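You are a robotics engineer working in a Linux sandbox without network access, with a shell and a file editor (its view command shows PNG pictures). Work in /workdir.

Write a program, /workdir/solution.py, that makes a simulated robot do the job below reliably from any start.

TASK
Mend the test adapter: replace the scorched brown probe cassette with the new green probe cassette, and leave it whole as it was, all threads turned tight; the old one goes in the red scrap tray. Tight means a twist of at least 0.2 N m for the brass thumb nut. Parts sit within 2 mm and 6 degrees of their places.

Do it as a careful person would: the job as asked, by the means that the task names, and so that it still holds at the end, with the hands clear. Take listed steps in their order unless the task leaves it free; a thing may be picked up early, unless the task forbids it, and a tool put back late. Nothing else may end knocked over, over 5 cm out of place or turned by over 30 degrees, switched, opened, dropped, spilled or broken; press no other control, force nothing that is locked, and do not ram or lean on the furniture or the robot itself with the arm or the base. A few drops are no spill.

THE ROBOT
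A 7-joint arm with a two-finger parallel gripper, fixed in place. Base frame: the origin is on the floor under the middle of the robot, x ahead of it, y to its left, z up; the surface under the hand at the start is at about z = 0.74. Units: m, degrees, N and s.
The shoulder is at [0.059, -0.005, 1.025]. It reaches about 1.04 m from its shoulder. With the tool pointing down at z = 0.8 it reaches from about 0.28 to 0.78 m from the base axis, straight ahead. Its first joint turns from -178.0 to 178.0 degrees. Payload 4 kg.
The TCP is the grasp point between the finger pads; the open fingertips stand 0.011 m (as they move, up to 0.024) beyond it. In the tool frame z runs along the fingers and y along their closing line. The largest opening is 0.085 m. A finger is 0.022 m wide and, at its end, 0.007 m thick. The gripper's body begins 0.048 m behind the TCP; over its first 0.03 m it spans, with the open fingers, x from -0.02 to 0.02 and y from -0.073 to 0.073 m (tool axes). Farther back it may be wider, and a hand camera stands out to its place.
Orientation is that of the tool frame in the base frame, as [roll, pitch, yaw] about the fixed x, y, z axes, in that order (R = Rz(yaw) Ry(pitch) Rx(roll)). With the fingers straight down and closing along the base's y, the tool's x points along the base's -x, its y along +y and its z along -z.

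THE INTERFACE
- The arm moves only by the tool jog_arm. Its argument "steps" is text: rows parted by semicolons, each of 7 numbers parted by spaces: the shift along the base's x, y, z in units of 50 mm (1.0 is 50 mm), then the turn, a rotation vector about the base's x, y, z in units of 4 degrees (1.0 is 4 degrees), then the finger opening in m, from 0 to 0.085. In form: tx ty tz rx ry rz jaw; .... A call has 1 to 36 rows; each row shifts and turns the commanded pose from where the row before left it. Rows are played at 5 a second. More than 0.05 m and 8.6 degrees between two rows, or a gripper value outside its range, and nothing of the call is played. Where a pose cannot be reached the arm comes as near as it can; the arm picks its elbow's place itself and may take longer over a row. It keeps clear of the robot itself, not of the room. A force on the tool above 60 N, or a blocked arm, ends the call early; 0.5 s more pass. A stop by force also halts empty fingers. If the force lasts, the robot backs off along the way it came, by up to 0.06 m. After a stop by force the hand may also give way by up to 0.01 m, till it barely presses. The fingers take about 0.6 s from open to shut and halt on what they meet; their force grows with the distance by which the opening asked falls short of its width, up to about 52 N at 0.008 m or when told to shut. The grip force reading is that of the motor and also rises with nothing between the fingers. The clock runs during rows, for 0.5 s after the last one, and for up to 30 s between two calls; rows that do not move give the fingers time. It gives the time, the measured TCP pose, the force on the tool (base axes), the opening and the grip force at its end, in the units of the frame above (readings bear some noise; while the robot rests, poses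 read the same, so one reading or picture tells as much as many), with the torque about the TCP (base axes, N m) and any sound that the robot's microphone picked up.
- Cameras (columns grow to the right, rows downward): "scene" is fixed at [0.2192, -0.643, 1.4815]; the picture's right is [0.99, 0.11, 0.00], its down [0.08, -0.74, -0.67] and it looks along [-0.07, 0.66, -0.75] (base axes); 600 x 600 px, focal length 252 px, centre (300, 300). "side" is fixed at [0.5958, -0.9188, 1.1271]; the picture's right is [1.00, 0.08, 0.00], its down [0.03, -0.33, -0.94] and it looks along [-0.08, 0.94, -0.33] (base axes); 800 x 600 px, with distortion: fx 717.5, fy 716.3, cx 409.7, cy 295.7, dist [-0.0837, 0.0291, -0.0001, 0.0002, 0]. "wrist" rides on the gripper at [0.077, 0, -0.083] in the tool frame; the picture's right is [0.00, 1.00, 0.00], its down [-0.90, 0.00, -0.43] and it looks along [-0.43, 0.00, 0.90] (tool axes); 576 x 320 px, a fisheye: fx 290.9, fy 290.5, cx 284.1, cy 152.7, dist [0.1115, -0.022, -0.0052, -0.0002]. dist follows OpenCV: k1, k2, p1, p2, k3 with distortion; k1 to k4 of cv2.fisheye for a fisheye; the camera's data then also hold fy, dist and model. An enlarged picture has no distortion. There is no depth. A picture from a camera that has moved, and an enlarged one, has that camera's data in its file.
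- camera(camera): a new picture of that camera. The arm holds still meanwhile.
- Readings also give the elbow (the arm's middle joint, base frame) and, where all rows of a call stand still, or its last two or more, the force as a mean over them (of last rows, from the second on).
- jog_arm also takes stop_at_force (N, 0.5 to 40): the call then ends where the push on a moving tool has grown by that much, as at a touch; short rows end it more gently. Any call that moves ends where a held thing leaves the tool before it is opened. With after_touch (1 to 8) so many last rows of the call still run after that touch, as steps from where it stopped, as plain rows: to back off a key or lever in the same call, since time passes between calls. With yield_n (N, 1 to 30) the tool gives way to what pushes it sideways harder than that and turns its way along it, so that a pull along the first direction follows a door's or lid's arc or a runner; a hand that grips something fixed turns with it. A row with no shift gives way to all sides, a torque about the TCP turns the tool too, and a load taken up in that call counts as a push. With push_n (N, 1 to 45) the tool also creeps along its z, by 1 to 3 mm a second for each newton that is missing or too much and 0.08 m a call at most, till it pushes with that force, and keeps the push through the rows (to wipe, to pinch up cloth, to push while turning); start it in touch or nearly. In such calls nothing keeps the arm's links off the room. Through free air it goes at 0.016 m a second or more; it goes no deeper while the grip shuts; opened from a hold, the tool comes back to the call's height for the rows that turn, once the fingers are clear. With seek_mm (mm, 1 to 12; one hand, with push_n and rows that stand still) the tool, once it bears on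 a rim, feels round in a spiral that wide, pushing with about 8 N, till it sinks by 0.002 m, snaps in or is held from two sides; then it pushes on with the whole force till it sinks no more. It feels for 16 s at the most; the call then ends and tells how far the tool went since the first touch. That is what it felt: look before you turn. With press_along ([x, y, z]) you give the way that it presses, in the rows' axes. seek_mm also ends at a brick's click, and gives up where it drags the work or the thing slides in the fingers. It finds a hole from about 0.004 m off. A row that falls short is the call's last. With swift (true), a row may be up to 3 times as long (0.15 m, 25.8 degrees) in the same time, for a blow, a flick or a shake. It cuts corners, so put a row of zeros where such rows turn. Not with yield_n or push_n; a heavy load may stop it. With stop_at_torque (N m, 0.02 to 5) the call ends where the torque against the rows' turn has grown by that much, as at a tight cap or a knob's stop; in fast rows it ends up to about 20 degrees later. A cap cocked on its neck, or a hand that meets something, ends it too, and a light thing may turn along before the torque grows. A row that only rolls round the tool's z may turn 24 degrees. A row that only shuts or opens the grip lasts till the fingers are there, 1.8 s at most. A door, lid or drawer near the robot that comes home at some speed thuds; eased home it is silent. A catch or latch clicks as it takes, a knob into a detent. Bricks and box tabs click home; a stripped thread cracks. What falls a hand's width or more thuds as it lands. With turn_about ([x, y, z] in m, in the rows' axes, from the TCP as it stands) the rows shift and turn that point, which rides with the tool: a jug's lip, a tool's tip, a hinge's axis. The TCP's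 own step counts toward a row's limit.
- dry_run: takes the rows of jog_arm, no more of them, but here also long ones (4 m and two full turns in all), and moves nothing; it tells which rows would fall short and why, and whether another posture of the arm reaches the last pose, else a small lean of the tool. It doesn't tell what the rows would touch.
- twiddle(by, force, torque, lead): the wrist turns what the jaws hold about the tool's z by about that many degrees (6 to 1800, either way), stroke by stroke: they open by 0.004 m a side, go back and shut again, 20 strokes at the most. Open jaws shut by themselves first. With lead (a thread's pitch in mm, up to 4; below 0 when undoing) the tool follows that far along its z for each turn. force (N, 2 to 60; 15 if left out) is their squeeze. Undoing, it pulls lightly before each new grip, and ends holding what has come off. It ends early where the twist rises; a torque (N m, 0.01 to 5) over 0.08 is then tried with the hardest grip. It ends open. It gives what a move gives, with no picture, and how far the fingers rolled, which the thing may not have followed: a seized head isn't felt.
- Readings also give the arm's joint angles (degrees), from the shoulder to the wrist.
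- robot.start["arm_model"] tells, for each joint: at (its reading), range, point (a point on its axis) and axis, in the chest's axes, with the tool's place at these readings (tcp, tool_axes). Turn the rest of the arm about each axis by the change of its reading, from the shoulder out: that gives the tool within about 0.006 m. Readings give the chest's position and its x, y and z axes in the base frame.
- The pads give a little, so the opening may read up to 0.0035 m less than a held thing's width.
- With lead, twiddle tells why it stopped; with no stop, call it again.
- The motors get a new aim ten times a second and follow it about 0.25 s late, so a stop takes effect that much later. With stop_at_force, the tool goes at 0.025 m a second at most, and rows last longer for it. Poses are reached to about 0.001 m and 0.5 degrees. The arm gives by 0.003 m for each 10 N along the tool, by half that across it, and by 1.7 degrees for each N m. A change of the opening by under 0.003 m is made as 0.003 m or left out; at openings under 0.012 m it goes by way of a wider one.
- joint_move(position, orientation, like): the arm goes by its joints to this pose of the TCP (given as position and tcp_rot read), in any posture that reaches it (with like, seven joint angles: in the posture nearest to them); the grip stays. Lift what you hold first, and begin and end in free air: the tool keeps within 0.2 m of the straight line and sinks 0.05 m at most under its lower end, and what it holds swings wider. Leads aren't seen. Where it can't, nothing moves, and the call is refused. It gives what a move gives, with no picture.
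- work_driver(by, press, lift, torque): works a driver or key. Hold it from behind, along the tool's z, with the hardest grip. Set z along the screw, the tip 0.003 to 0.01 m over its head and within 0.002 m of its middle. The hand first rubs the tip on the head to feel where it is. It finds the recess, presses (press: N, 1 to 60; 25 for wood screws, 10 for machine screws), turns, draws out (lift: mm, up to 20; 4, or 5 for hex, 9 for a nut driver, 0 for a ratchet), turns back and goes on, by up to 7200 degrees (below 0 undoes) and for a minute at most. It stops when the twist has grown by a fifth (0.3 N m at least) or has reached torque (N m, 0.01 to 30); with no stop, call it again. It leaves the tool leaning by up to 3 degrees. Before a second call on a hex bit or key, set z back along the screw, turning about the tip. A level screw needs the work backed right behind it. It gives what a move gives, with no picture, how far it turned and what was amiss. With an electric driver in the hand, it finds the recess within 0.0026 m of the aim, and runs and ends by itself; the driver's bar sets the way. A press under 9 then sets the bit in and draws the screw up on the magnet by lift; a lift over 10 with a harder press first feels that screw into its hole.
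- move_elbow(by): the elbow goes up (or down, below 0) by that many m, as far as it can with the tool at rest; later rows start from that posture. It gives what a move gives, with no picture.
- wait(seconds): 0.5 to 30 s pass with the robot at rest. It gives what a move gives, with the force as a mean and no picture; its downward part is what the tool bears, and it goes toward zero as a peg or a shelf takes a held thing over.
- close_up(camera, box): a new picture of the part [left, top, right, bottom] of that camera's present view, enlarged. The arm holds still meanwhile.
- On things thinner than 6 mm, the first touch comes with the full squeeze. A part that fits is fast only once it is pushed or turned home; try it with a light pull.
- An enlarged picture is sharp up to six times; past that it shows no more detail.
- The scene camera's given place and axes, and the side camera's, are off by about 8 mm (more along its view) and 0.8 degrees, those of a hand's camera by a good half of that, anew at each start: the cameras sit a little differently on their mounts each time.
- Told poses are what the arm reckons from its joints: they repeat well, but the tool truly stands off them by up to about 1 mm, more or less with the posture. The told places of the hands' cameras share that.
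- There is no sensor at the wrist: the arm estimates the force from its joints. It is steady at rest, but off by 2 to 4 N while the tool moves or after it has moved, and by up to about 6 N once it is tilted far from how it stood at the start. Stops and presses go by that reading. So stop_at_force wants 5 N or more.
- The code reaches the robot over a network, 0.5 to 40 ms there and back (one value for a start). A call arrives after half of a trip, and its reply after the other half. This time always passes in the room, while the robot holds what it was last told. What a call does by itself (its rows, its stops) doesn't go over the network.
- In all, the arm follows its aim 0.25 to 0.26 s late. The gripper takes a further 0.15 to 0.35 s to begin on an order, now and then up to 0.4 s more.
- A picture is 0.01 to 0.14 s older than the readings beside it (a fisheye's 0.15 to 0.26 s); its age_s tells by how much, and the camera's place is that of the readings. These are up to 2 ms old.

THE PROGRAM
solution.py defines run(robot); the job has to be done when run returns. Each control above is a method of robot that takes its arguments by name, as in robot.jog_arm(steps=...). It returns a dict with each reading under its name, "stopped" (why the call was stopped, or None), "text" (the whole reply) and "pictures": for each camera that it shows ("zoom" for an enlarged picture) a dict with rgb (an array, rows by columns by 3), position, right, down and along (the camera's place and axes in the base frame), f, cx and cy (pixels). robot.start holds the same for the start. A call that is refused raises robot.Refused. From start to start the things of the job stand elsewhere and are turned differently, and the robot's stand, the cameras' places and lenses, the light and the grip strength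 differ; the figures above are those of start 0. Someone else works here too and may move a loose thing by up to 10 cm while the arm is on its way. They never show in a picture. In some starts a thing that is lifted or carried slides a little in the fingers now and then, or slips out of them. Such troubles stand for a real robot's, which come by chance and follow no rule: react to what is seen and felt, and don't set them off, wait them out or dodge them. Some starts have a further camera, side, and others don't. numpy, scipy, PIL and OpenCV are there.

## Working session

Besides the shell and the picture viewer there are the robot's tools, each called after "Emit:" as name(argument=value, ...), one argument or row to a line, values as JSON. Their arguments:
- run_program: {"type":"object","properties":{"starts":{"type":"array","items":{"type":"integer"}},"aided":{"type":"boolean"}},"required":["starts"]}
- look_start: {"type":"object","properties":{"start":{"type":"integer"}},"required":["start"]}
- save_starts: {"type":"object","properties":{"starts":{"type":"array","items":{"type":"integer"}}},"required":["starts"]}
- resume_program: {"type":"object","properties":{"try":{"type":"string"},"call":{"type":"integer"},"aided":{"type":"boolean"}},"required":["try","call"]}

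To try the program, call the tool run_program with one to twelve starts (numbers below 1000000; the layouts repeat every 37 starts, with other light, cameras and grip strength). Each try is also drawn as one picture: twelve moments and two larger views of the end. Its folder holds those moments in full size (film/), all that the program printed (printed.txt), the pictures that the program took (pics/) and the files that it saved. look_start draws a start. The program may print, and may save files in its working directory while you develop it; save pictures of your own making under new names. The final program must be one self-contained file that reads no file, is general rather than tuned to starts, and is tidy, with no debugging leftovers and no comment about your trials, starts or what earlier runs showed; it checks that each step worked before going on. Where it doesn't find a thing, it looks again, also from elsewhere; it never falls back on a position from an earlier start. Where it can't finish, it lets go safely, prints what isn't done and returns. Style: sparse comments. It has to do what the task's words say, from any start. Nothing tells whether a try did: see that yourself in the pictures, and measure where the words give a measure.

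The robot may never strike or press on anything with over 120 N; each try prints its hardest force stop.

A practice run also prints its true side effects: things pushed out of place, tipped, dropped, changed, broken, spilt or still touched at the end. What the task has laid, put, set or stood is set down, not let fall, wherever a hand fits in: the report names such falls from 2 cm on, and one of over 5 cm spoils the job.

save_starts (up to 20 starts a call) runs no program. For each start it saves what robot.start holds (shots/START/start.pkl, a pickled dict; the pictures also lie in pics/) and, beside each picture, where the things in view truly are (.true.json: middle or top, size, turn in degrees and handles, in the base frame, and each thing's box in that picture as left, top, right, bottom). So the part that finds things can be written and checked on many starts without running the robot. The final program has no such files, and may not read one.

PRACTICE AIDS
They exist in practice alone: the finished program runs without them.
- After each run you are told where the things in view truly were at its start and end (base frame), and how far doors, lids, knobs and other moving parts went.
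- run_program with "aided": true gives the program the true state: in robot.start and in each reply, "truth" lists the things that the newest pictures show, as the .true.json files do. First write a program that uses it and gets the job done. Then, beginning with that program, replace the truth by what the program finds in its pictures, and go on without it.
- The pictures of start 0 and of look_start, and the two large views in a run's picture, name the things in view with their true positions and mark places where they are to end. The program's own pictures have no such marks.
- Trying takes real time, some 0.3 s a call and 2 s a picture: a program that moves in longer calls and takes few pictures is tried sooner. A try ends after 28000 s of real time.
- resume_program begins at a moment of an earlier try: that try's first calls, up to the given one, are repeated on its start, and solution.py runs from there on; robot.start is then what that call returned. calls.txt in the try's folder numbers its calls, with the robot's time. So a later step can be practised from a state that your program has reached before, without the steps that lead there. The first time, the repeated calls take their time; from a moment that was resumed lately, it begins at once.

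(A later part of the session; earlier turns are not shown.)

```bash
cd /workdir && cat build.sh && wc -l src/*.py && cat src/1_head.py src/2_shapes.py
```

```text
#!/bin/bash
cd /workdir
if [ "$1" = final ]; then cat src/*.py > solution.py
elif [ "$1" = stress ]; then cat src/*.py tail.py stress.py > solution.py; echo "_SEED, _P = $2, $3" >> solution.py
else cat src/*.py tail.py > solution.py; fi
python3 -m pyflakes solution.py 2>/dev/null; python3 -c "import ast;ast.parse(open('solution.py').read())" && wc -l solution.py
  129 src/1_head.py
  244 src/2_shapes.py
  340 src/3_view.py
  181 src/4_arm.py
  328 src/5_bench.py
  458 src/6_job.py
 1680 total
"""Replace the probe cassette of the test adapter.

The parts are found by their colours and measured by fitting their shapes to the edges in the wrist camera's
pictures. A pose is a 4 x 4 matrix in the base frame; a thing's origin is the middle of its underside.
"""
from collections import Counter, namedtuple
from contextlib import suppress
from functools import cached_property, partial
from itertools import product

import cv2
import numpy as np
from scipy import ndimage
from scipy.spatial.transform import Rotation

TABLE = 0.74
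X, Y, Z = np.eye(3)

# Heights over the adapter's foot, and the studs' distance from its middle.
DECK, FRAME_SEAT, NUT_SEAT, STUD_TIP, STUD_X = 0.034, 0.054, 0.064, 0.075, 0.066
STUDS = np.array([STUD_X * X, -STUD_X * X])
THREAD, PITCH, TIGHT = 0.006, 0.001, 0.36


class Trouble(Exception):
    """A step did not work out."""


class NoWay(Trouble):
    """No pose of the hand serves."""


# ---------------------------------------------------------------- poses

def turn(vector):
    return cv2.Rodrigues(np.radians(np.asarray(vector, float)))[0]


def rotvec(R):
    return Rotation.from_matrix(R).as_rotvec(degrees=True)


def pose(p=(0, 0, 0), R=None):
    T = np.eye(4)
    T[:3, 3] = p
    if R is not None:
        T[:3, :3] = R
    return T


def apply(T, points):
    return np.asarray(points) @ T[:3, :3].T + T[:3, 3]


def shifted(T, by):
    return pose(T[:3, 3] + by, T[:3, :3])


def at_height(T, z):
    return pose(at(T[:3, 3], z), T[:3, :3])


def nudged(T, d):
    return T @ pose(d[:3], turn(d[3:6]))


def swung(T, vector, about):
    R = turn(vector)
    return pose(about + R @ (T[:3, 3] - about), R @ T[:3, :3])


def inv(T):
    return np.linalg.inv(T)


def unit(v):
    return v / (np.linalg.norm(v, axis=-1, keepdims=True) + 1e-12)


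def wrap(angle, period=360):
    return (angle + period / 2) % period - period / 2


def heading(angle):
    return turn(angle * Z) @ X


def between(a, b):
    return np.degrees(np.arccos(np.clip(a @ b, -1, 1)))


def yaw_of(T):
    return np.degrees(np.arctan2(T[1, 0], T[0, 0]))


def tilt_of(T):
    return between(T[:3, 2], Z)


def flat(p, yaw):
    return pose(p, turn(yaw * Z))


def at(p, z):
    return np.array([p[0], p[1], z])


def apart(A, B):
    return np.linalg.norm(A[:3, 3] - B[:3, 3])


def aside(A, B):
    return np.linalg.norm(A[:2, 3] - B[:2, 3])


def backed(T, by=0.025):
    return T @ pose(-by * Z)


def step(A, B):
    """The shift and the turn that lead from A to B."""
    return np.r_[B[:3, 3] - A[:3, 3], rotvec(B[:3, :3] @ A[:3, :3].T)]


def axes(y, z):
    """The rotation with this y axis, and its z axis as near to z as that allows."""
    x = unit(np.cross(y, z))
    return np.c_[x, y, np.cross(x, y)]


# ---------------------------------------------------------------- shapes

# The pads close along the y axis of `site`. Their tips come along its z, `bite` past it and nowhere past `limit`.
Grip = namedtuple('Grip', 'site width bite limit')


class Shape:
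    """Solids that hide and obstruct, edges to fit, spots that show the colour, and marks that look plain or busy.

    An edge point holds its place, tangent, outward direction, rounding, and whether it shows off the outline too.
    The spare grips are for a thing that lies where its usual ones find no room.
    """

    def __init__(self, colour=None, size=None):
        self.colour, self.size, self.solids, self.grips, self.spare_grips = colour, size, [], [], []
        self.stable_tilts = np.array([0, 90, 180])
        self.edges, self.spots, self.marks = np.zeros((0, 11)), np.zeros((0, 3)), np.zeros((0, 4))

    @property
    def middle(self):
        return self.size[2] / 2 * Z

    def plate_grips(self, waist, bite, offsets):
        """Grips across the width, and across the thickness at the rim."""
        length, width, thickness = self.size
        across = [Grip(pose((x, 0, waist), axes(Y, -Z)), width, bite, waist - 0.002) for x in offsets]
        rim = [(x * X + k * (width / 2 - 0.005) * Y, -k * Y) for x in offsets for k in (-1, 1)]
        rim += [(k * (length / 2 - 0.005) * X, -k * X) for k in (-1, 1)]
        self.grips, self.spare_grips = across[:1], across[1:]
        self.spare_grips += [Grip(pose(p + self.middle, axes(Z, inward)), thickness, 0.004, 0.006) for p, inward in rim]

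    def edge(self, points, tangents, outward, radius, crease):
        rows = np.zeros((len(points), 11))
        rows[:, :3], rows[:, 3:6], rows[:, 6:9], rows[:, 9:] = points, tangents, outward, (radius, crease)
        self.edges = np.r_[self.edges, rows]

    def line(self, a, b, outward=0, radius=0.0, step=0.002, crease=False):
        a, b = np.array(a), np.array(b)
        n = max(2, round(np.linalg.norm(b - a) / step))
        self.edge(a + np.outer((np.arange(n) + 0.5) / n, b - a), unit(b - a), outward, radius, crease)

    def ring(self, x, z, radius, n, facing=0):
        out = np.array([heading(360 * i / n) for i in range(n)])
        self.edge((x, 0, z) + radius * out, np.cross(Z, out), unit(out + facing * Z) * abs(facing), 0, False)

    def block(self, lo, hi, fillet=0.0):
        lo, hi = np.minimum(lo, hi), np.maximum(lo, hi)
        self.solids.append((False, (lo + hi) / 2, (hi - lo) / 2, 0.0003 + 0.35 * fillet))

    def outline(self, lo, hi, fillet=0.0, step=0.003):
        middle, half = np.add(lo, hi) / 2, np.subtract(hi, lo) / 2 - fillet
        for (a, b, c), s, t in product(((X, Y, Z), (Y, Z, X), (Z, X, Y)), (-1, 1), (-1, 1)):
            side = s * b + t * c
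            self.line(middle + half * (side - a), middle + half * (side + a), unit(side), fillet, step, fillet < 0.002)

    def post(self, x, z0, z1, radius, flanks=True):
        self.solids.append((True, np.array([x, 0, (z0 + z1) / 2]), np.array([radius, radius, (z1 - z0) / 2]), 0.0003))
        for a, b in ((z0, z1), (z1, z0)) if flanks else ():
            self.line((x, 0, a), (x, 0, b), radius=radius)

    def paint(self, xs, ys, zs):
        self.spots = np.r_[self.spots, list(product(xs, ys, zs))]

    def add(self, other, offset):
        self.solids += [(is_round, middle + offset, half, slack) for is_round, middle, half, slack in other.solids]
        self.edges = np.r_[self.edges, other.edges + np.r_[offset, np.zeros(8)]]

    @cached_property
    def hull(self):
        corners = np.array(list(product((-1, 1), repeat=3)))
        rims = np.array([heading(a) + k * Z for a in range(0, 360, 30) for k in (-1, 1)])
        return np.vstack([middle + half * (rims if is_round else corners) for is_round, middle, half, _ in self.solids]
                         + [self.edges[::2, :3]])

    def lowest(self, T):
        return apply(T, self.hull)[:, 2].min()

    def resting(self, R, p, level):
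        """The pose turned by R with its middle over p and its lowest point on the level."""
        T = pose(at(p, 0) - R @ self.middle, R)
        return shifted(T, (level - self.lowest(T)) * Z)

    def hides(self, T, eye, points):
        local = inv(T)
        start = apply(local, eye)
        ray = apply(local, points) - start + 1e-12
        hidden = np.zeros(len(points), bool)
        for is_round, middle, half, slack in self.solids:
            o, h = start - middle, half - slack
            ends = np.array([(-h - o) / ray, (h - o) / ray])
            enter, leave = ends.min(0).max(1), ends.max(0).min(1)
            if is_round:
                a, b = (ray[:, :2] ** 2).sum(1), ray[:, :2] @ o[:2]
                root = np.sqrt(np.maximum(b * b - a * (o[:2] @ o[:2] - h[0] ** 2), 0))
                enter, leave = np.maximum(enter, (-b - root) / a), np.minimum(leave, (-b + root) / a)
            hidden |= (enter < leave) & (enter < 1) & (leave > 0)
        return hidden

    def distance(self, T, points):
        local = apply(inv(T), points)
        nearest = np.full(len(local), np.inf)
        for is_round, middle, half, _ in self.solids:
            out = np.abs(local - middle) - half
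            if is_round:
                out = np.c_[np.hypot(*(local - middle).T[:2]) - half[0], out[:, 2]]
            nearest = np.minimum(nearest, np.linalg.norm(np.maximum(out, 0), axis=1) + np.minimum(out.max(1), 0))
        return nearest

    def gap(self, T, other, other_T):
        return min(self.distance(T, apply(other_T, other.hull)).min(),
                   other.distance(other_T, apply(T, self.hull)).min())


def frame_shape():
    s = Shape('blue', (0.164, 0.054, 0.010))
    s.plate_grips(0.005, 0.003, (0, 0.03, -0.03, 0.06, -0.06))
    s.outline((-0.082, -0.027, 0), (0.082, 0.027, 0.010))
    s.outline((-0.034, -0.014, 0), (0.034, 0.014, 0.010))
    for k in (-1, 1):
        s.block((-0.082, k * 0.014, 0), (0.082, k * 0.027, 0.010))
        s.block((k * 0.034, -0.027, 0), (k * 0.082, 0.027, 0.010))
        s.ring(k * STUD_X, 0.010, 0.0033, 12)
        s.spare_grips.append(Grip(pose((0, k * 0.0205, 0.005), axes(Y, -Z)), 0.013, 0.003, 0.003))
    s.paint(np.linspace(-0.076, 0.076, 14), (-0.021, 0.021), (0.010,))
    s.paint((-0.045, 0.045), (-0.008, 0, 0.008), (0.010,))
    return s


def cassette_shape(colour):
    s = Shape(colour, (0.090, 0.048, 0.020))
    s.plate_grips(0.012, 0.006, (0, 0.025, -0.025))
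    s.block((-0.045, -0.024, 0), (0.045, 0.024, 0.020), 0.0013)
    s.outline((-0.045, -0.024, 0), (0.045, 0.024, 0.020), 0.0013, 0.0025)
    s.block((-0.029, -0.011, 0.019), (0.029, 0.011, 0.031))
    s.paint(np.linspace(-0.040, 0.040, 9), (-0.020, 0.020), (0.020,))
    s.paint((-0.040, 0.040), (-0.01, 0, 0.01), (0.020,))
    s.marks = np.array([(x, y, z, z > 0) for x in np.linspace(-0.025, 0.025, 11) for y in (-0.008, 0, 0.008)
                        for z in (0, 0.031)])
    return s


def nut_shape():
    s = Shape('brass', (0.025, 0.025, 0.016))
    s.grips = [Grip(pose(0.011 * Z, axes(heading(a), -Z)), 0.025, 0.008, 0.009) for a in range(0, 180, 15)]
    s.spare_grips = [Grip(pose(s.middle, axes(Z, k * X)), 0.016, 0.006, 0.009) for k in (-1, 1)]
    s.spare_grips += [Grip(grip.site @ pose(x * X), 0.025, 0.003, 0.009) for grip in s.grips for x in (0.006, -0.006)]
    s.stable_tilts = np.array([0, 46, 90, 180])
    face, head, collar, bore = 0.0119, 0.0125, 0.0065, 0.0031
    s.post(0, 0.007, 0.015, head)
    s.post(0, 0.006, 0.016, face, False)
    s.post(0, 0, 0.006, collar)
    for z, radius, n in ((0.016, face, 36), (0.006, face, 36), (0.016, bore, 24), (0, bore, 24), (0, collar, 24)):
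        s.ring(0, z, radius, n)
    s.paint((-0.006, 0, 0.006), (-0.006, 0.006), (0.006, 0.016))
    s.paint((-0.005, 0.005), (0,), (0,))
    s.spots = np.r_[s.spots, [at(head * heading(a), 0.011) for a in range(0, 360, 20)]]
    s.marks = np.array([(*r * heading(a)[:2], 0.016, False) for r in (0.006, 0.0075, 0.009) for a in range(0, 360, 20)])
    return s


def adapter_shape():
    s = Shape('grey', (0.200, 0.120, DECK))
    s.block((-0.1, -0.06, 0), (0.1, 0.06, DECK), 0.003)
    s.outline((-0.1, -0.06, 0), (0.1, 0.06, DECK), 0.003, 0.005)
    for i in (-1, 1):
        s.post(i * STUD_X, DECK, FRAME_SEAT, 0.008)
        s.ring(i * STUD_X, FRAME_SEAT, 0.008, 16)
        s.post(i * STUD_X, FRAME_SEAT, STUD_TIP, 0.003, False)
    x0, x1, x2, y0, y1, y2, high, chamfer = 0.0333, 0.0453, 0.0503, 0.0123, 0.0243, 0.0293, DECK + 0.008, 0.002
    for i, j in product((-1, 1), repeat=2):
        m = np.array([i, j, 1])
        for z, inset in ((high - chamfer, 0), (high, chamfer)):
            s.block(m * (x0, y1 + inset, DECK), m * (x2, y2, z))
            s.block(m * (x1 + inset, y0, DECK), m * (x2, y2, z))
        for z, up, inset in ((DECK, -Z, 0), (high, Z, chamfer)):
            s.line(m * (x0, y2, z), m * (x2, y2, z), unit(j * Y + up))
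            s.line(m * (x2, y0, z), m * (x2, y1, z), unit(i * X + up))
            s.line(m * (x0, y1 + inset, z), m * (x0, y2, z), unit(-i * X + up))
            s.line(m * (x1 + inset, y0, z), m * (x2, y0, z), unit(-j * Y + up))
        s.line(m * (x0, y1, DECK), m * (x1 - 0.003, y1, DECK), unit(-j * Y - Z))
        s.line(m * (x1, y0, DECK), m * (x1, y1 - 0.003, DECK), unit(-i * X - Z))
    s.paint(np.linspace(-0.09, 0.09, 10), (-0.052, -0.04, 0.04, 0.052), (DECK,))
    return s


def tray_shape():
    hx, hy, h, fillet = 0.075, 0.055, 0.030, 0.002
    s = Shape('red', (2 * hx, 2 * hy, h))
    s.block((-hx, -hy, 0), (hx, hy, 0.004), fillet)
    for k in (-1, 1):
        s.block((-hx, k * (hy - 0.004), 0), (hx, k * hy, h), fillet)
        s.block((k * (hx - 0.004), -hy, 0), (k * hx, hy, h), fillet)
    s.outline((-hx, -hy, 0), (hx, hy, h), fillet, 0.004)
    s.paint(np.linspace(-0.06, 0.06, 7), np.linspace(-0.04, 0.04, 5), (0.004,))
    return s


def fingertip(opening):
    """How far the fingertips stand beyond the TCP; they swing on links."""
    return 0.0105 + np.sqrt(0.05715 ** 2 - (opening / 2 - 0.0049) ** 2) - 0.043


def hand_shape(opening, margin=0.0, whole=True):
    s, y, tip, m = Shape(), opening / 2, fingertip(opening), margin
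    for k in (-1, 1):
        s.block((-0.011 - m, k * (y - m), tip - 0.040), (0.011 + m, k * (y + 0.007 + m), tip + m))
        s.block((-0.011 - m, k * y, tip - 0.045), (0.011 + m, k * (y + 0.014 + m), tip - 0.012))
        s.block((-0.019 - m, k * (y + 0.001), tip - 0.070), (0.019 + m, k * (y + 0.031 + m), tip - 0.038))
    s.block((-0.020, -y - 0.031, -0.100), (0.020, y + 0.031, -0.050))
    s.block((-0.038, -0.045, -0.200), (0.038, 0.045, -0.065))
    if whole:
        s.block((0.058, -0.02, -0.190), (0.100, 0.02, -0.080))
        s.block((-0.066, -0.02, -0.135), (-0.030, 0.02, -0.088))
        s.post(0, -0.350, -0.150, 0.048, False)
    return s


HAND_HULL = np.r_[hand_shape(0.0).hull, hand_shape(0.085).hull]
NUTS = ('nut1', 'nut2')
SHAPES = {'adapter': adapter_shape(), 'frame': frame_shape(), 'old': cassette_shape('brown'),
          'new': cassette_shape('green'), 'nut1': nut_shape(), 'nut2': nut_shape(), 'tray': tray_shape()}
SEATS = {'old': pose(DECK * Z), 'new': pose(DECK * Z), 'frame': pose(FRAME_SEAT * Z),
         'nut1': pose((STUD_X, 0, NUT_SEAT)), 'nut2': pose((-STUD_X, 0, NUT_SEAT))}
LABELS = {'adapter': 'test adapter', 'frame': 'clamping frame', 'old': 'brown cassette', 'new': 'green cassette',
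          'nut1': 'thumb nut', 'nut2': 'thumb nut', 'tray': 'scrap tray'}

# The ways in which a thing may lie, as turns from upright.
UPRIGHT = [0 * X]
ASKEW = [k * a for k in (8, -8, 18, -18, 30, -30) for a in (X, Y)] + [k * X for k in (42, -42, 55, -55, 70, -70, 90)]
TOPPLED = [k * X for k in (180, -90, 160, -160, 130, -130)] + [k * Y for k in (165, -165, 45, -45, 90, -90)]
TUMBLED = [180 * X, *(k * heading(a) for k in (90, 47, 20, 68, 113, 135, 160) for a in range(0, 360, 15))]
TILTS = {'frame': UPRIGHT + ASKEW, **dict.fromkeys(('old', 'new'), UPRIGHT + TOPPLED + ASKEW),
         **dict.fromkeys(NUTS, UPRIGHT + TUMBLED)}


def assembly_shape(parts):
    """The adapter with these parts in their seats."""
    s = Shape('grey', SHAPES['adapter'].size)
    s.add(SHAPES['adapter'], np.zeros(3))
    s.spots = SHAPES['adapter'].spots
    for name in parts:
        s.add(SHAPES[name], SEATS[name][:3, 3])
    return s
```

```bash
cd /workdir && cat src/3_view.py
```

```text
# ---------------------------------------------------------------- pictures

# Hue from, hue to, least saturation, most saturation, least brightness.
GLARE = (-60, 300, 0, 0.2, 0.96)
COLOURS = {'table': [(166, 201, 0.16, 1, 0.15)], 'blue': [(204, 240, 0.3, 1, 0.12)], 'green': [(95, 162, 0.2, 1, 0.12)],
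           'brown': [(13, 38, 0.25, 1, 0.1)], 'red': [(-20, 13, 0.25, 1, 0.2)], 'grey': [(-60, 300, 0, 0.33, 0.25)],
           'brass': [(38, 80, 0.12, 1, 0.25), (25, 80, 0.12, 1, 0.85), (38, 105, 0.5, 1, 0.1), GLARE], 'glare': [GLARE]}


class View:
    """A picture with its camera; mount corrects the camera's told place."""

    def __init__(self, picture, mount=np.zeros(6), hand=None):
        self.picture, self.mount, self.hand = picture, mount, hand
        u, _, vt = np.linalg.svd(np.array([picture[k] for k in ('right', 'down', 'along')], float).T)
        self.told = pose(picture['position'], u @ vt)
        self.focal = np.array([picture['f'], picture.get('fy', picture['f'])])
        self.centre = np.array([picture['cx'], picture['cy']])
        self.size = np.array(picture['rgb'].shape[1::-1])
        self.rgb = cv2.GaussianBlur(np.asarray(picture['rgb'], np.float32), (0, 0), 0.7)
        self.hsv = cv2.cvtColor(self.rgb / 255, cv2.COLOR_RGB2HSV)
        self.masks = {}

    @property
    def camera(self):
        return nudged(self.told, self.mount)

    @property
    def eye(self):
        return self.camera[:3, 3]

    def spread(self, angle):
        """A ray's distance from the picture's centre, in focal lengths."""
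        k = self.picture.get('dist')
        if self.picture.get('model') == 'fisheye':
            return angle * (1 + sum(c * angle ** (2 * i + 2) for i, c in enumerate(k[:4])))
        r = np.tan(angle)
        return r if k is None else r * (1 + k[0] * r ** 2 + k[1] * r ** 4)

    def project(self, points):
        q = apply(inv(self.camera), np.atleast_2d(points))
        angle = np.minimum(np.arctan2(np.hypot(q[:, 0], q[:, 1]), q[:, 2]), 1.35)
        return unit(q[:, :2]) * self.spread(angle)[:, None] * self.focal + self.centre

    def mask(self, colour):
        if colour not in self.masks:
            h, s, v = wrap(self.hsv[..., 0] - 120) + 120, self.hsv[..., 1], self.hsv[..., 2]
            self.masks[colour] = np.any([(h >= h0) & (h <= h1) & (s >= s0) & (s <= s1) & (v >= v0)
                                         for h0, h1, s0, s1, v0 in COLOURS[colour]], axis=0)
        return self.masks[colour]

    def region(self, shape, T):
        outline = cv2.convexHull(np.int32(self.project(apply(T, shape.hull))))
        inside = cv2.fillConvexPoly(np.zeros(self.size[::-1], np.uint8), outline, 1)
        return ndimage.binary_dilation(inside, iterations=3)

    @cached_property
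    def busy(self):
        change = np.hypot(*np.gradient(cv2.GaussianBlur(self.rgb, (0, 0), 1), axis=(0, 1))).max(2)
        return ndimage.maximum_filter(change / (ndimage.uniform_filter(self.rgb.max(2), 11) + 40) > 0.02, 3)

    def sees(self, points, things=()):
        uv = self.project(points)
        seen = ((uv > 3) & (uv < self.size - 4)).all(1)
        for shape, T in [*things, *([self.hand] if self.hand else [])]:
            seen[seen] = ~shape.hides(T, self.eye, points[seen])
        return seen

    def pixels(self, points):
        return tuple(np.clip(np.round(self.project(points)).astype(int), 0, self.size - 1).T[::-1])

    def shows(self, colour, points):
        return self.mask(colour)[self.pixels(points)]


class Edges:
    """The visible edges of a shape, with the picture's contrast across each of them."""
    STEP = 0.5

    def __init__(self, view, shape, T, others, span):
        p, t, out, radius, crease = np.split(shape.edges, [3, 6, 9, 10], axis=1)
        ray = unit(p - apply(inv(T), view.eye))
        across = np.cross(t, ray)
        side = unit(across)
        facing = (side * out).sum(1, keepdims=True)
        rim = (np.abs(facing) > 0.707) | ~out.any(1, keepdims=True)
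        p = p + radius * np.where(rim, np.where(facing < 0, -side, side), out)
        keep = (rim | (crease > 0))[:, 0] & (np.linalg.norm(across, axis=1) > 0.25)
        keep[keep] = view.sees(apply(T, p[keep]), [(shape, T), *others])
        self.view, self.points, self.count = view, p[keep], int(keep.sum())
        self.lengthwise = np.abs(t[keep, 0]) > 0.7
        if not self.count:
            return
        self.uv = view.project(apply(T, self.points))
        along = unit(view.project(apply(T, self.points + 1e-4 * t[keep])) - self.uv)
        self.normal = along[:, ::-1] * [1, -1]
        self.offsets = np.arange(-span - 1, span + 1.01, self.STEP)
        grid = self.uv[:, None] + self.offsets[:, None] * self.normal[:, None]
        profile = sum(cv2.remap(view.rgb, (grid + k * along[:, None]).astype(np.float32), None, cv2.INTER_LINEAR,
                                borderMode=cv2.BORDER_REPLICATE) for k in (-1.5, 0, 1.5)) / 3
        change = ndimage.gaussian_filter1d(profile, 1.3, axis=1, order=1) / self.STEP
        change /= ndimage.uniform_filter1d(profile, 21, axis=1) + 40
        self.contrast = np.linalg.norm(change - 0.6 * change.mean(2, keepdims=True), axis=2)

    def displacement(self, T):
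        return ((self.view.project(apply(T, self.points)) - self.uv) * self.normal).sum(1)

    def peaks(self):
        c = self.contrast
        crest = (c[:, 1:-1] >= c[:, :-2]) & (c[:, 1:-1] > c[:, 2:])
        crest &= c[:, 1:-1] > 0.25 * ndimage.maximum_filter1d(c, 13, axis=1)[:, 1:-1]
        return np.pad(crest * np.clip((c[:, 1:-1] - 0.012) / 0.04, 0, 1), ((0, 0), (1, 1)))

    def match(self, span):
        """The offset of the picture's edge from each modelled one, and its weight."""
        peaks, rows = self.peaks(), np.arange(self.count)
        merit = peaks * np.sqrt(self.contrast) * np.exp(-0.5 * (self.offsets / (0.6 * span)) ** 2)
        i = np.clip(merit.argmax(1), 1, len(self.offsets) - 2)
        a, b, c = (self.contrast[rows, i + k] for k in (-1, 0, 1))
        fine = np.clip(0.5 * (a - c) / np.minimum(a - 2 * b + c, -1e-9), -1, 1)
        return self.offsets[i] + fine * self.STEP, peaks[rows, i]


STEPS = np.array([1e-4] * 3 + [0.05] * 3)

# How far a pose is expected to stray along and about its own axes.
FREE = np.array([0.01, 0.01, 0.01, 10, 10, 10])
LEVEL = np.array([0.005, 0.005, 1e-5, 0.001, 0.001, 3])
STILL = np.array([0.0005, 0.0005, 0.0005, 1, 1, 1])
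AXIAL = np.array([0.0004, 0.0004, 0.003, 0.1, 0.1, 0.1])


def solve(residual, steps, slack, sofar, weight, scale):
    """One robust least-squares step."""
    r0 = residual(np.zeros(len(steps)))
    J = np.array([(residual(d) - r0) / d.sum() for d in np.diag(steps)]).T
    x = np.zeros(len(steps))
    for k in (2, 1.5, 1, 1):
        w = 0.5 * weight / (1 + ((r0 + J @ x) / (k * scale)) ** 2) ** 2
        x = np.linalg.solve(J.T @ (J * w[:, None]) + np.diag(slack ** -2.0), -J.T @ (w * r0) - sofar / slack ** 2)
    return x


def slide(view, shape, T, others, reach):
    """The level shift and turn that lays most modelled edges on edges of the picture."""
    per_m = view.focal[0] / np.linalg.norm(T[:3, 3] - view.eye)
    e = Edges(view, shape, T, others, min(80, int(2 * reach * per_m) + 3))
    if e.count < 10:
        return T

    def moved(d):
        return shifted(swung(T, np.degrees(2 * d[2] / shape.size[0]) * Z, T[:3, 3]), (d[0], d[1], 0))

    grain = max(reach / 9, 1 / per_m)
    near = ndimage.gaussian_filter1d(e.peaks(), 1.2 * grain * per_m, axis=1)
    J = np.array([e.displacement(moved(d)) / 1e-4 for d in 1e-4 * np.eye(3)])
    shifts = np.arange(-round(reach / grain), round(reach / grain) + 1) * grain
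    turns = shifts[np.abs(shifts) <= min(0.7 * reach, 0.1 * abs(shape.size[0] - shape.size[1]) + 1e-9)]
    trials = np.array(np.meshgrid(shifts, shifts, turns)).reshape(3, -1).T
    index = np.clip(np.round((trials @ J - e.offsets[0]) / e.STEP).astype(int), 0, len(e.offsets) - 1)
    merit = near[np.arange(e.count), index].sum(1) * (1 - 0.03 * np.linalg.norm(trials, axis=1) / reach)
    return moved(trials[merit.argmax()])


def fit(view, shape, T, others, slack, spans=(6, 4, 3, 2)):
    """Refines a pose on the picture's edges."""
    sofar = np.zeros(6)
    for span in spans:
        e = Edges(view, shape, T, others, span)
        if not e.count:
            break
        offset, weight = e.match(span)
        d = solve(lambda d: e.displacement(nudged(T, d)) - offset, STEPS, slack, sofar, weight, 0.4 * span)
        T, sofar = nudged(T, d), sofar + d
    return T


def agreement(view, shape, T, others):
    """How well the picture bears the pose out, up to 1: the share of edges found, less any lack of colour."""
    e = Edges(view, shape, T, others, 2)
    if e.count < max(15, 0.1 * len(shape.edges)):
        return 0.0
    offset, weight = e.match(2)
    spots = apply(T, shape.spots)
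    spots = spots[view.sees(spots, [(shape, T), *others])]
    colour = (view.shows(shape.colour, spots) | view.shows('glare', spots)).mean() if len(spots) else 0.5
    found = (np.abs(offset) < 1.3) & (weight > 0.2)
    groups = [g for g in (found[e.lengthwise], found[~e.lengthwise]) if len(g)]
    return np.average([g.mean() for g in groups], weights=[min(len(g), 20) for g in groups]) - max(0, 0.5 - colour)


def overlap(view, shape, T, others):
    """How well the shape's outline takes in its colour and leaves out the ground, up to 1."""
    middle, radius = apply(T, shape.middle), 0.65 * np.linalg.norm(shape.size)
    ray = unit(middle - view.eye)
    points = middle + grid((0, 0), radius, radius / 16, 0).reshape(-1, 3) @ axes(unit(np.cross(X, ray)), ray).T
    points = points[view.sees(points - 0.25 * shape.size[1] * ray, others)]
    inside, own = shape.hides(T, view.eye, 2 * points - view.eye), view.shows(shape.colour, points)
    grounds = ['table', 'grey', 'blue'] + ['red'] * (shape.colour != 'brown')
    ground = np.any([view.shows(colour, points) for colour in grounds], axis=0) & ~own
    return (inside & own).sum() / max((inside & ground).sum() + own.sum(), 1)


def likeness(view, shape, T, others):
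    """A stricter agreement, to tell the ways apart in which a thing may lie."""
    marks = apply(T, shape.marks[:, :3])
    seen = view.sees(marks, [(shape, T), *others])
    wrong = (view.busy[view.pixels(marks[seen])] != shape.marks[seen, 3]).sum() / max(seen.sum(), 10)
    wrong *= min(1, 2 * abs(unit(T[:3, 3] - view.eye) @ T[:3, 2])) ** 2
    support = min([shape.lowest(T) - TABLE] + [max(0, shape.gap(T, *other)) for other in others])
    looks = agreement(view, shape, T, others) + overlap(view, shape, T, others) - 0.5 * wrong
    unstable = np.clip(np.abs(shape.stable_tilts - tilt_of(T)).min() / 10 - 0.5, 0, 1)
    return looks / 2 - 20 * max(0, abs(support) - 0.0015) - 0.04 * unstable


def merge(views, poses, depth):
    """The pose that those of the views agree on; depth is the weight of what a view tells along its sight line."""
    rays = [unit(T[:3, 3] - view.eye) for view, T in zip(views, poses)]
    weights = [np.eye(3) - (1 - depth) * np.outer(ray, ray) for ray in rays]
    place = np.linalg.solve(sum(weights), sum(W @ T[:3, 3] for W, T in zip(weights, poses)))
    return pose(place, Rotation.from_matrix([T[:3, :3] for T in poses]).mean().as_matrix())


def best_fit(views, shape, guesses, others, slack, reach=0.0, enough=0.85, judge=agreement):
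    """The best agreement that one of the guesses comes to, and its pose. In a near tie the earlier guess wins."""
    best = (-1.0, None)
    for T in guesses:
        if reach:
            T = merge(views, [slide(view, shape, T, others, reach) for view in views], 0.01)
        poses = [fit(view, shape, T, others, slack) for view in views]
        score = np.mean([judge(view, shape, S, others) for view, S in zip(views, poses)])
        score -= 50 * max(0, apart(poses[0], poses[-1]) - 0.004)
        score -= 0.01 * max(0, between(poses[0][:3, 2], poses[-1][:3, 2]) - 8)
        if score > best[0] + 0.02:
            best = (score, merge(views, poses, 0.1))
        if score >= enough:
            break
    return best


COMPASS = np.array([heading(a)[:2] for a in range(0, 360, 15)]).T


def extent_of(view, shape, middle):
    """How far the patch of the shape's colour round a point reaches in each direction of the picture."""
    mask = ndimage.binary_opening(view.mask(shape.colour), iterations=2)
    radius = view.focal[0] * (0.5 * np.linalg.norm(shape.size) + 0.004) / np.linalg.norm(middle - view.eye)
    labels, count = ndimage.label(mask)
    v, u = np.nonzero(mask)
    uv, label = np.c_[u, v], labels[v, u]
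    near = np.bincount(label, np.linalg.norm(uv - view.project(middle), axis=1) < radius, count + 1)
    uv = uv[(near > np.maximum(0.1 * near.max(), 0.6 * np.bincount(label, None, count + 1)))[label]]
    return (uv @ COMPASS).max(0) if len(uv) else None


def cover(views, extents, shape, T, others, slack):
    """Moves a pose till the shape's outline has these extents."""
    rim = shape.edges[:, :3] + shape.edges[:, 9:10] * shape.edges[:, 6:9]
    for scale in (80, 40, 20, 10, 6, 4, 4) if shape.size[0] > 0.05 else (20, 8, 4):
        seen = [rim[view.sees(apply(T, rim), others * (scale < 20))] for view in views]
        if min(map(len, seen)) == 0:
            break

        def residual(d):
            return np.ravel([(view.project(apply(nudged(T, d), points)) @ COMPASS).max(0) - extent
                             for view, points, extent in zip(views, seen, extents)])

        T = nudged(T, solve(residual, STEPS, slack, np.zeros(6), 0.1, scale))
    return T


def find_pose(views, name, rough, others):
    """How a loose part lies, whichever way up, and how well the views bear that out."""
    shape = SHAPES[name]
    extents = [extent_of(view, shape, apply(rough, shape.middle)) for view in views]
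    if any(extent is None for extent in extents):
        return 0, rough
    rounded = name in NUTS
    guesses = [cover(views, extents, shape, swung(rough, rough[:3, :3] @ tilt, apply(rough, shape.middle)), others,
                     FREE * (3, 3, 3, *[0.03 if rounded else 0.7] * 3)) for tilt in TILTS[name]]
    guesses[2:] = sorted(guesses[2:], key=lambda T: -sum(overlap(view, shape, T, others) for view in views))[:30]
    lying = merge(views, [slide(view, shape, at_height(rough, TABLE), others, 0.012) for view in views], 0.01)
    return best_fit(views, shape, [*guesses, lying], others, FREE * (0.25 if rounded else 1), 0, 0.93, likeness)


def grid(middle, extent, cell, z):
    ticks = np.arange(-round(extent / cell), round(extent / cell) + 1) * cell
    x, y = np.meshgrid(middle[0] + ticks, middle[1] + ticks, indexing='ij')
    return np.dstack([x, y, np.full(x.shape, z)])


def patches(views, shape, middle, extent, levels):
    """Level poses at which the views show a patch of the shape's colour and outline, the clearest first."""
    cell, margin, stencils, found = 0.003, max(0.012, shape.size[1] / 3), {}, []
    below = grid((0, 0), np.hypot(*shape.size[:2]) / 2 + margin, cell, -0.001)
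    for yaw in range(0, 180, 6 if shape.size[0] > shape.size[1] else 180):
        inside = shape.hides(flat((0, 0, 0), yaw), 10 * Z, below.reshape(-1, 3)).reshape(below.shape[:2])
        ring = (cell * ndimage.distance_transform_edt(~inside) <= margin) & ~inside
        stencils[yaw] = np.float32(inside / inside.sum() - ring / ring.sum())
    for level in levels:
        plane = grid(middle, extent, cell, level + shape.size[2] / 2)
        points = plane.reshape(-1, 3)
        seen = np.array([view.sees(points) for view in views])
        shown = seen & [view.shows(shape.colour, points) for view in views]
        share = np.float32(shown.sum(0) / np.maximum(seen.sum(0), 1)).reshape(plane.shape[:2])
        scores = np.array([cv2.filter2D(share, -1, s, borderType=cv2.BORDER_CONSTANT) for s in stencils.values()])
        best = scores.max(0)
        for i, j in np.argwhere((best > 0.25) & (best == ndimage.maximum_filter(best, 9))):
            found.append((best[i, j], flat(at(plane[i, j], level), list(stencils)[scores[:, i, j].argmax()])))
    distinct = []
    for _, T in sorted(found, key=lambda f: -f[0]):
        if all(aside(T, other) > shape.size[0] for other in distinct):
            distinct.append(T)
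    return distinct


def find_mount(views, shape, seeming, T):
    """The wrist camera's mount and the shape's pose on the table that explain all the views.

    A turn of the camera about the tool's z is hard to tell from a turn of the shape, so it gets little slack.
    """
    tool_axes = views[0].told[:3, :3].T @ views[0].hand[1][:3, :3]
    slack = np.r_[LEVEL * (4, 4, 1, 1, 1, 4), 0.008, 0.008, 0.008, 0.8, 0.8, 0.04]
    sofar = np.zeros(12)
    for scales in ((100, 30, 10, 3), (1.5,), (0.8,), (0.8,)):
        sets = [Edges(view, shape, S, [], 3) for view, S in zip(views, seeming)]
        offset, weight = np.concatenate([e.match(3) for e in sets], axis=1)

        def residual(d):
            for view in views:
                view.mount = ((sofar + d)[6:].reshape(2, 3) @ tool_axes.T).ravel()
            return np.concatenate([e.displacement(nudged(T, d)) for e in sets]) - offset

        for scale in scales:
            d = solve(residual, np.r_[STEPS, STEPS], slack, sofar, weight, scale)
            T, sofar = nudged(T, d), sofar + d
        residual(np.zeros(12))
        seeming = [fit(view, shape, T, [], FREE, (4, 3)) for view in views]
    return views[0].mount, T
```

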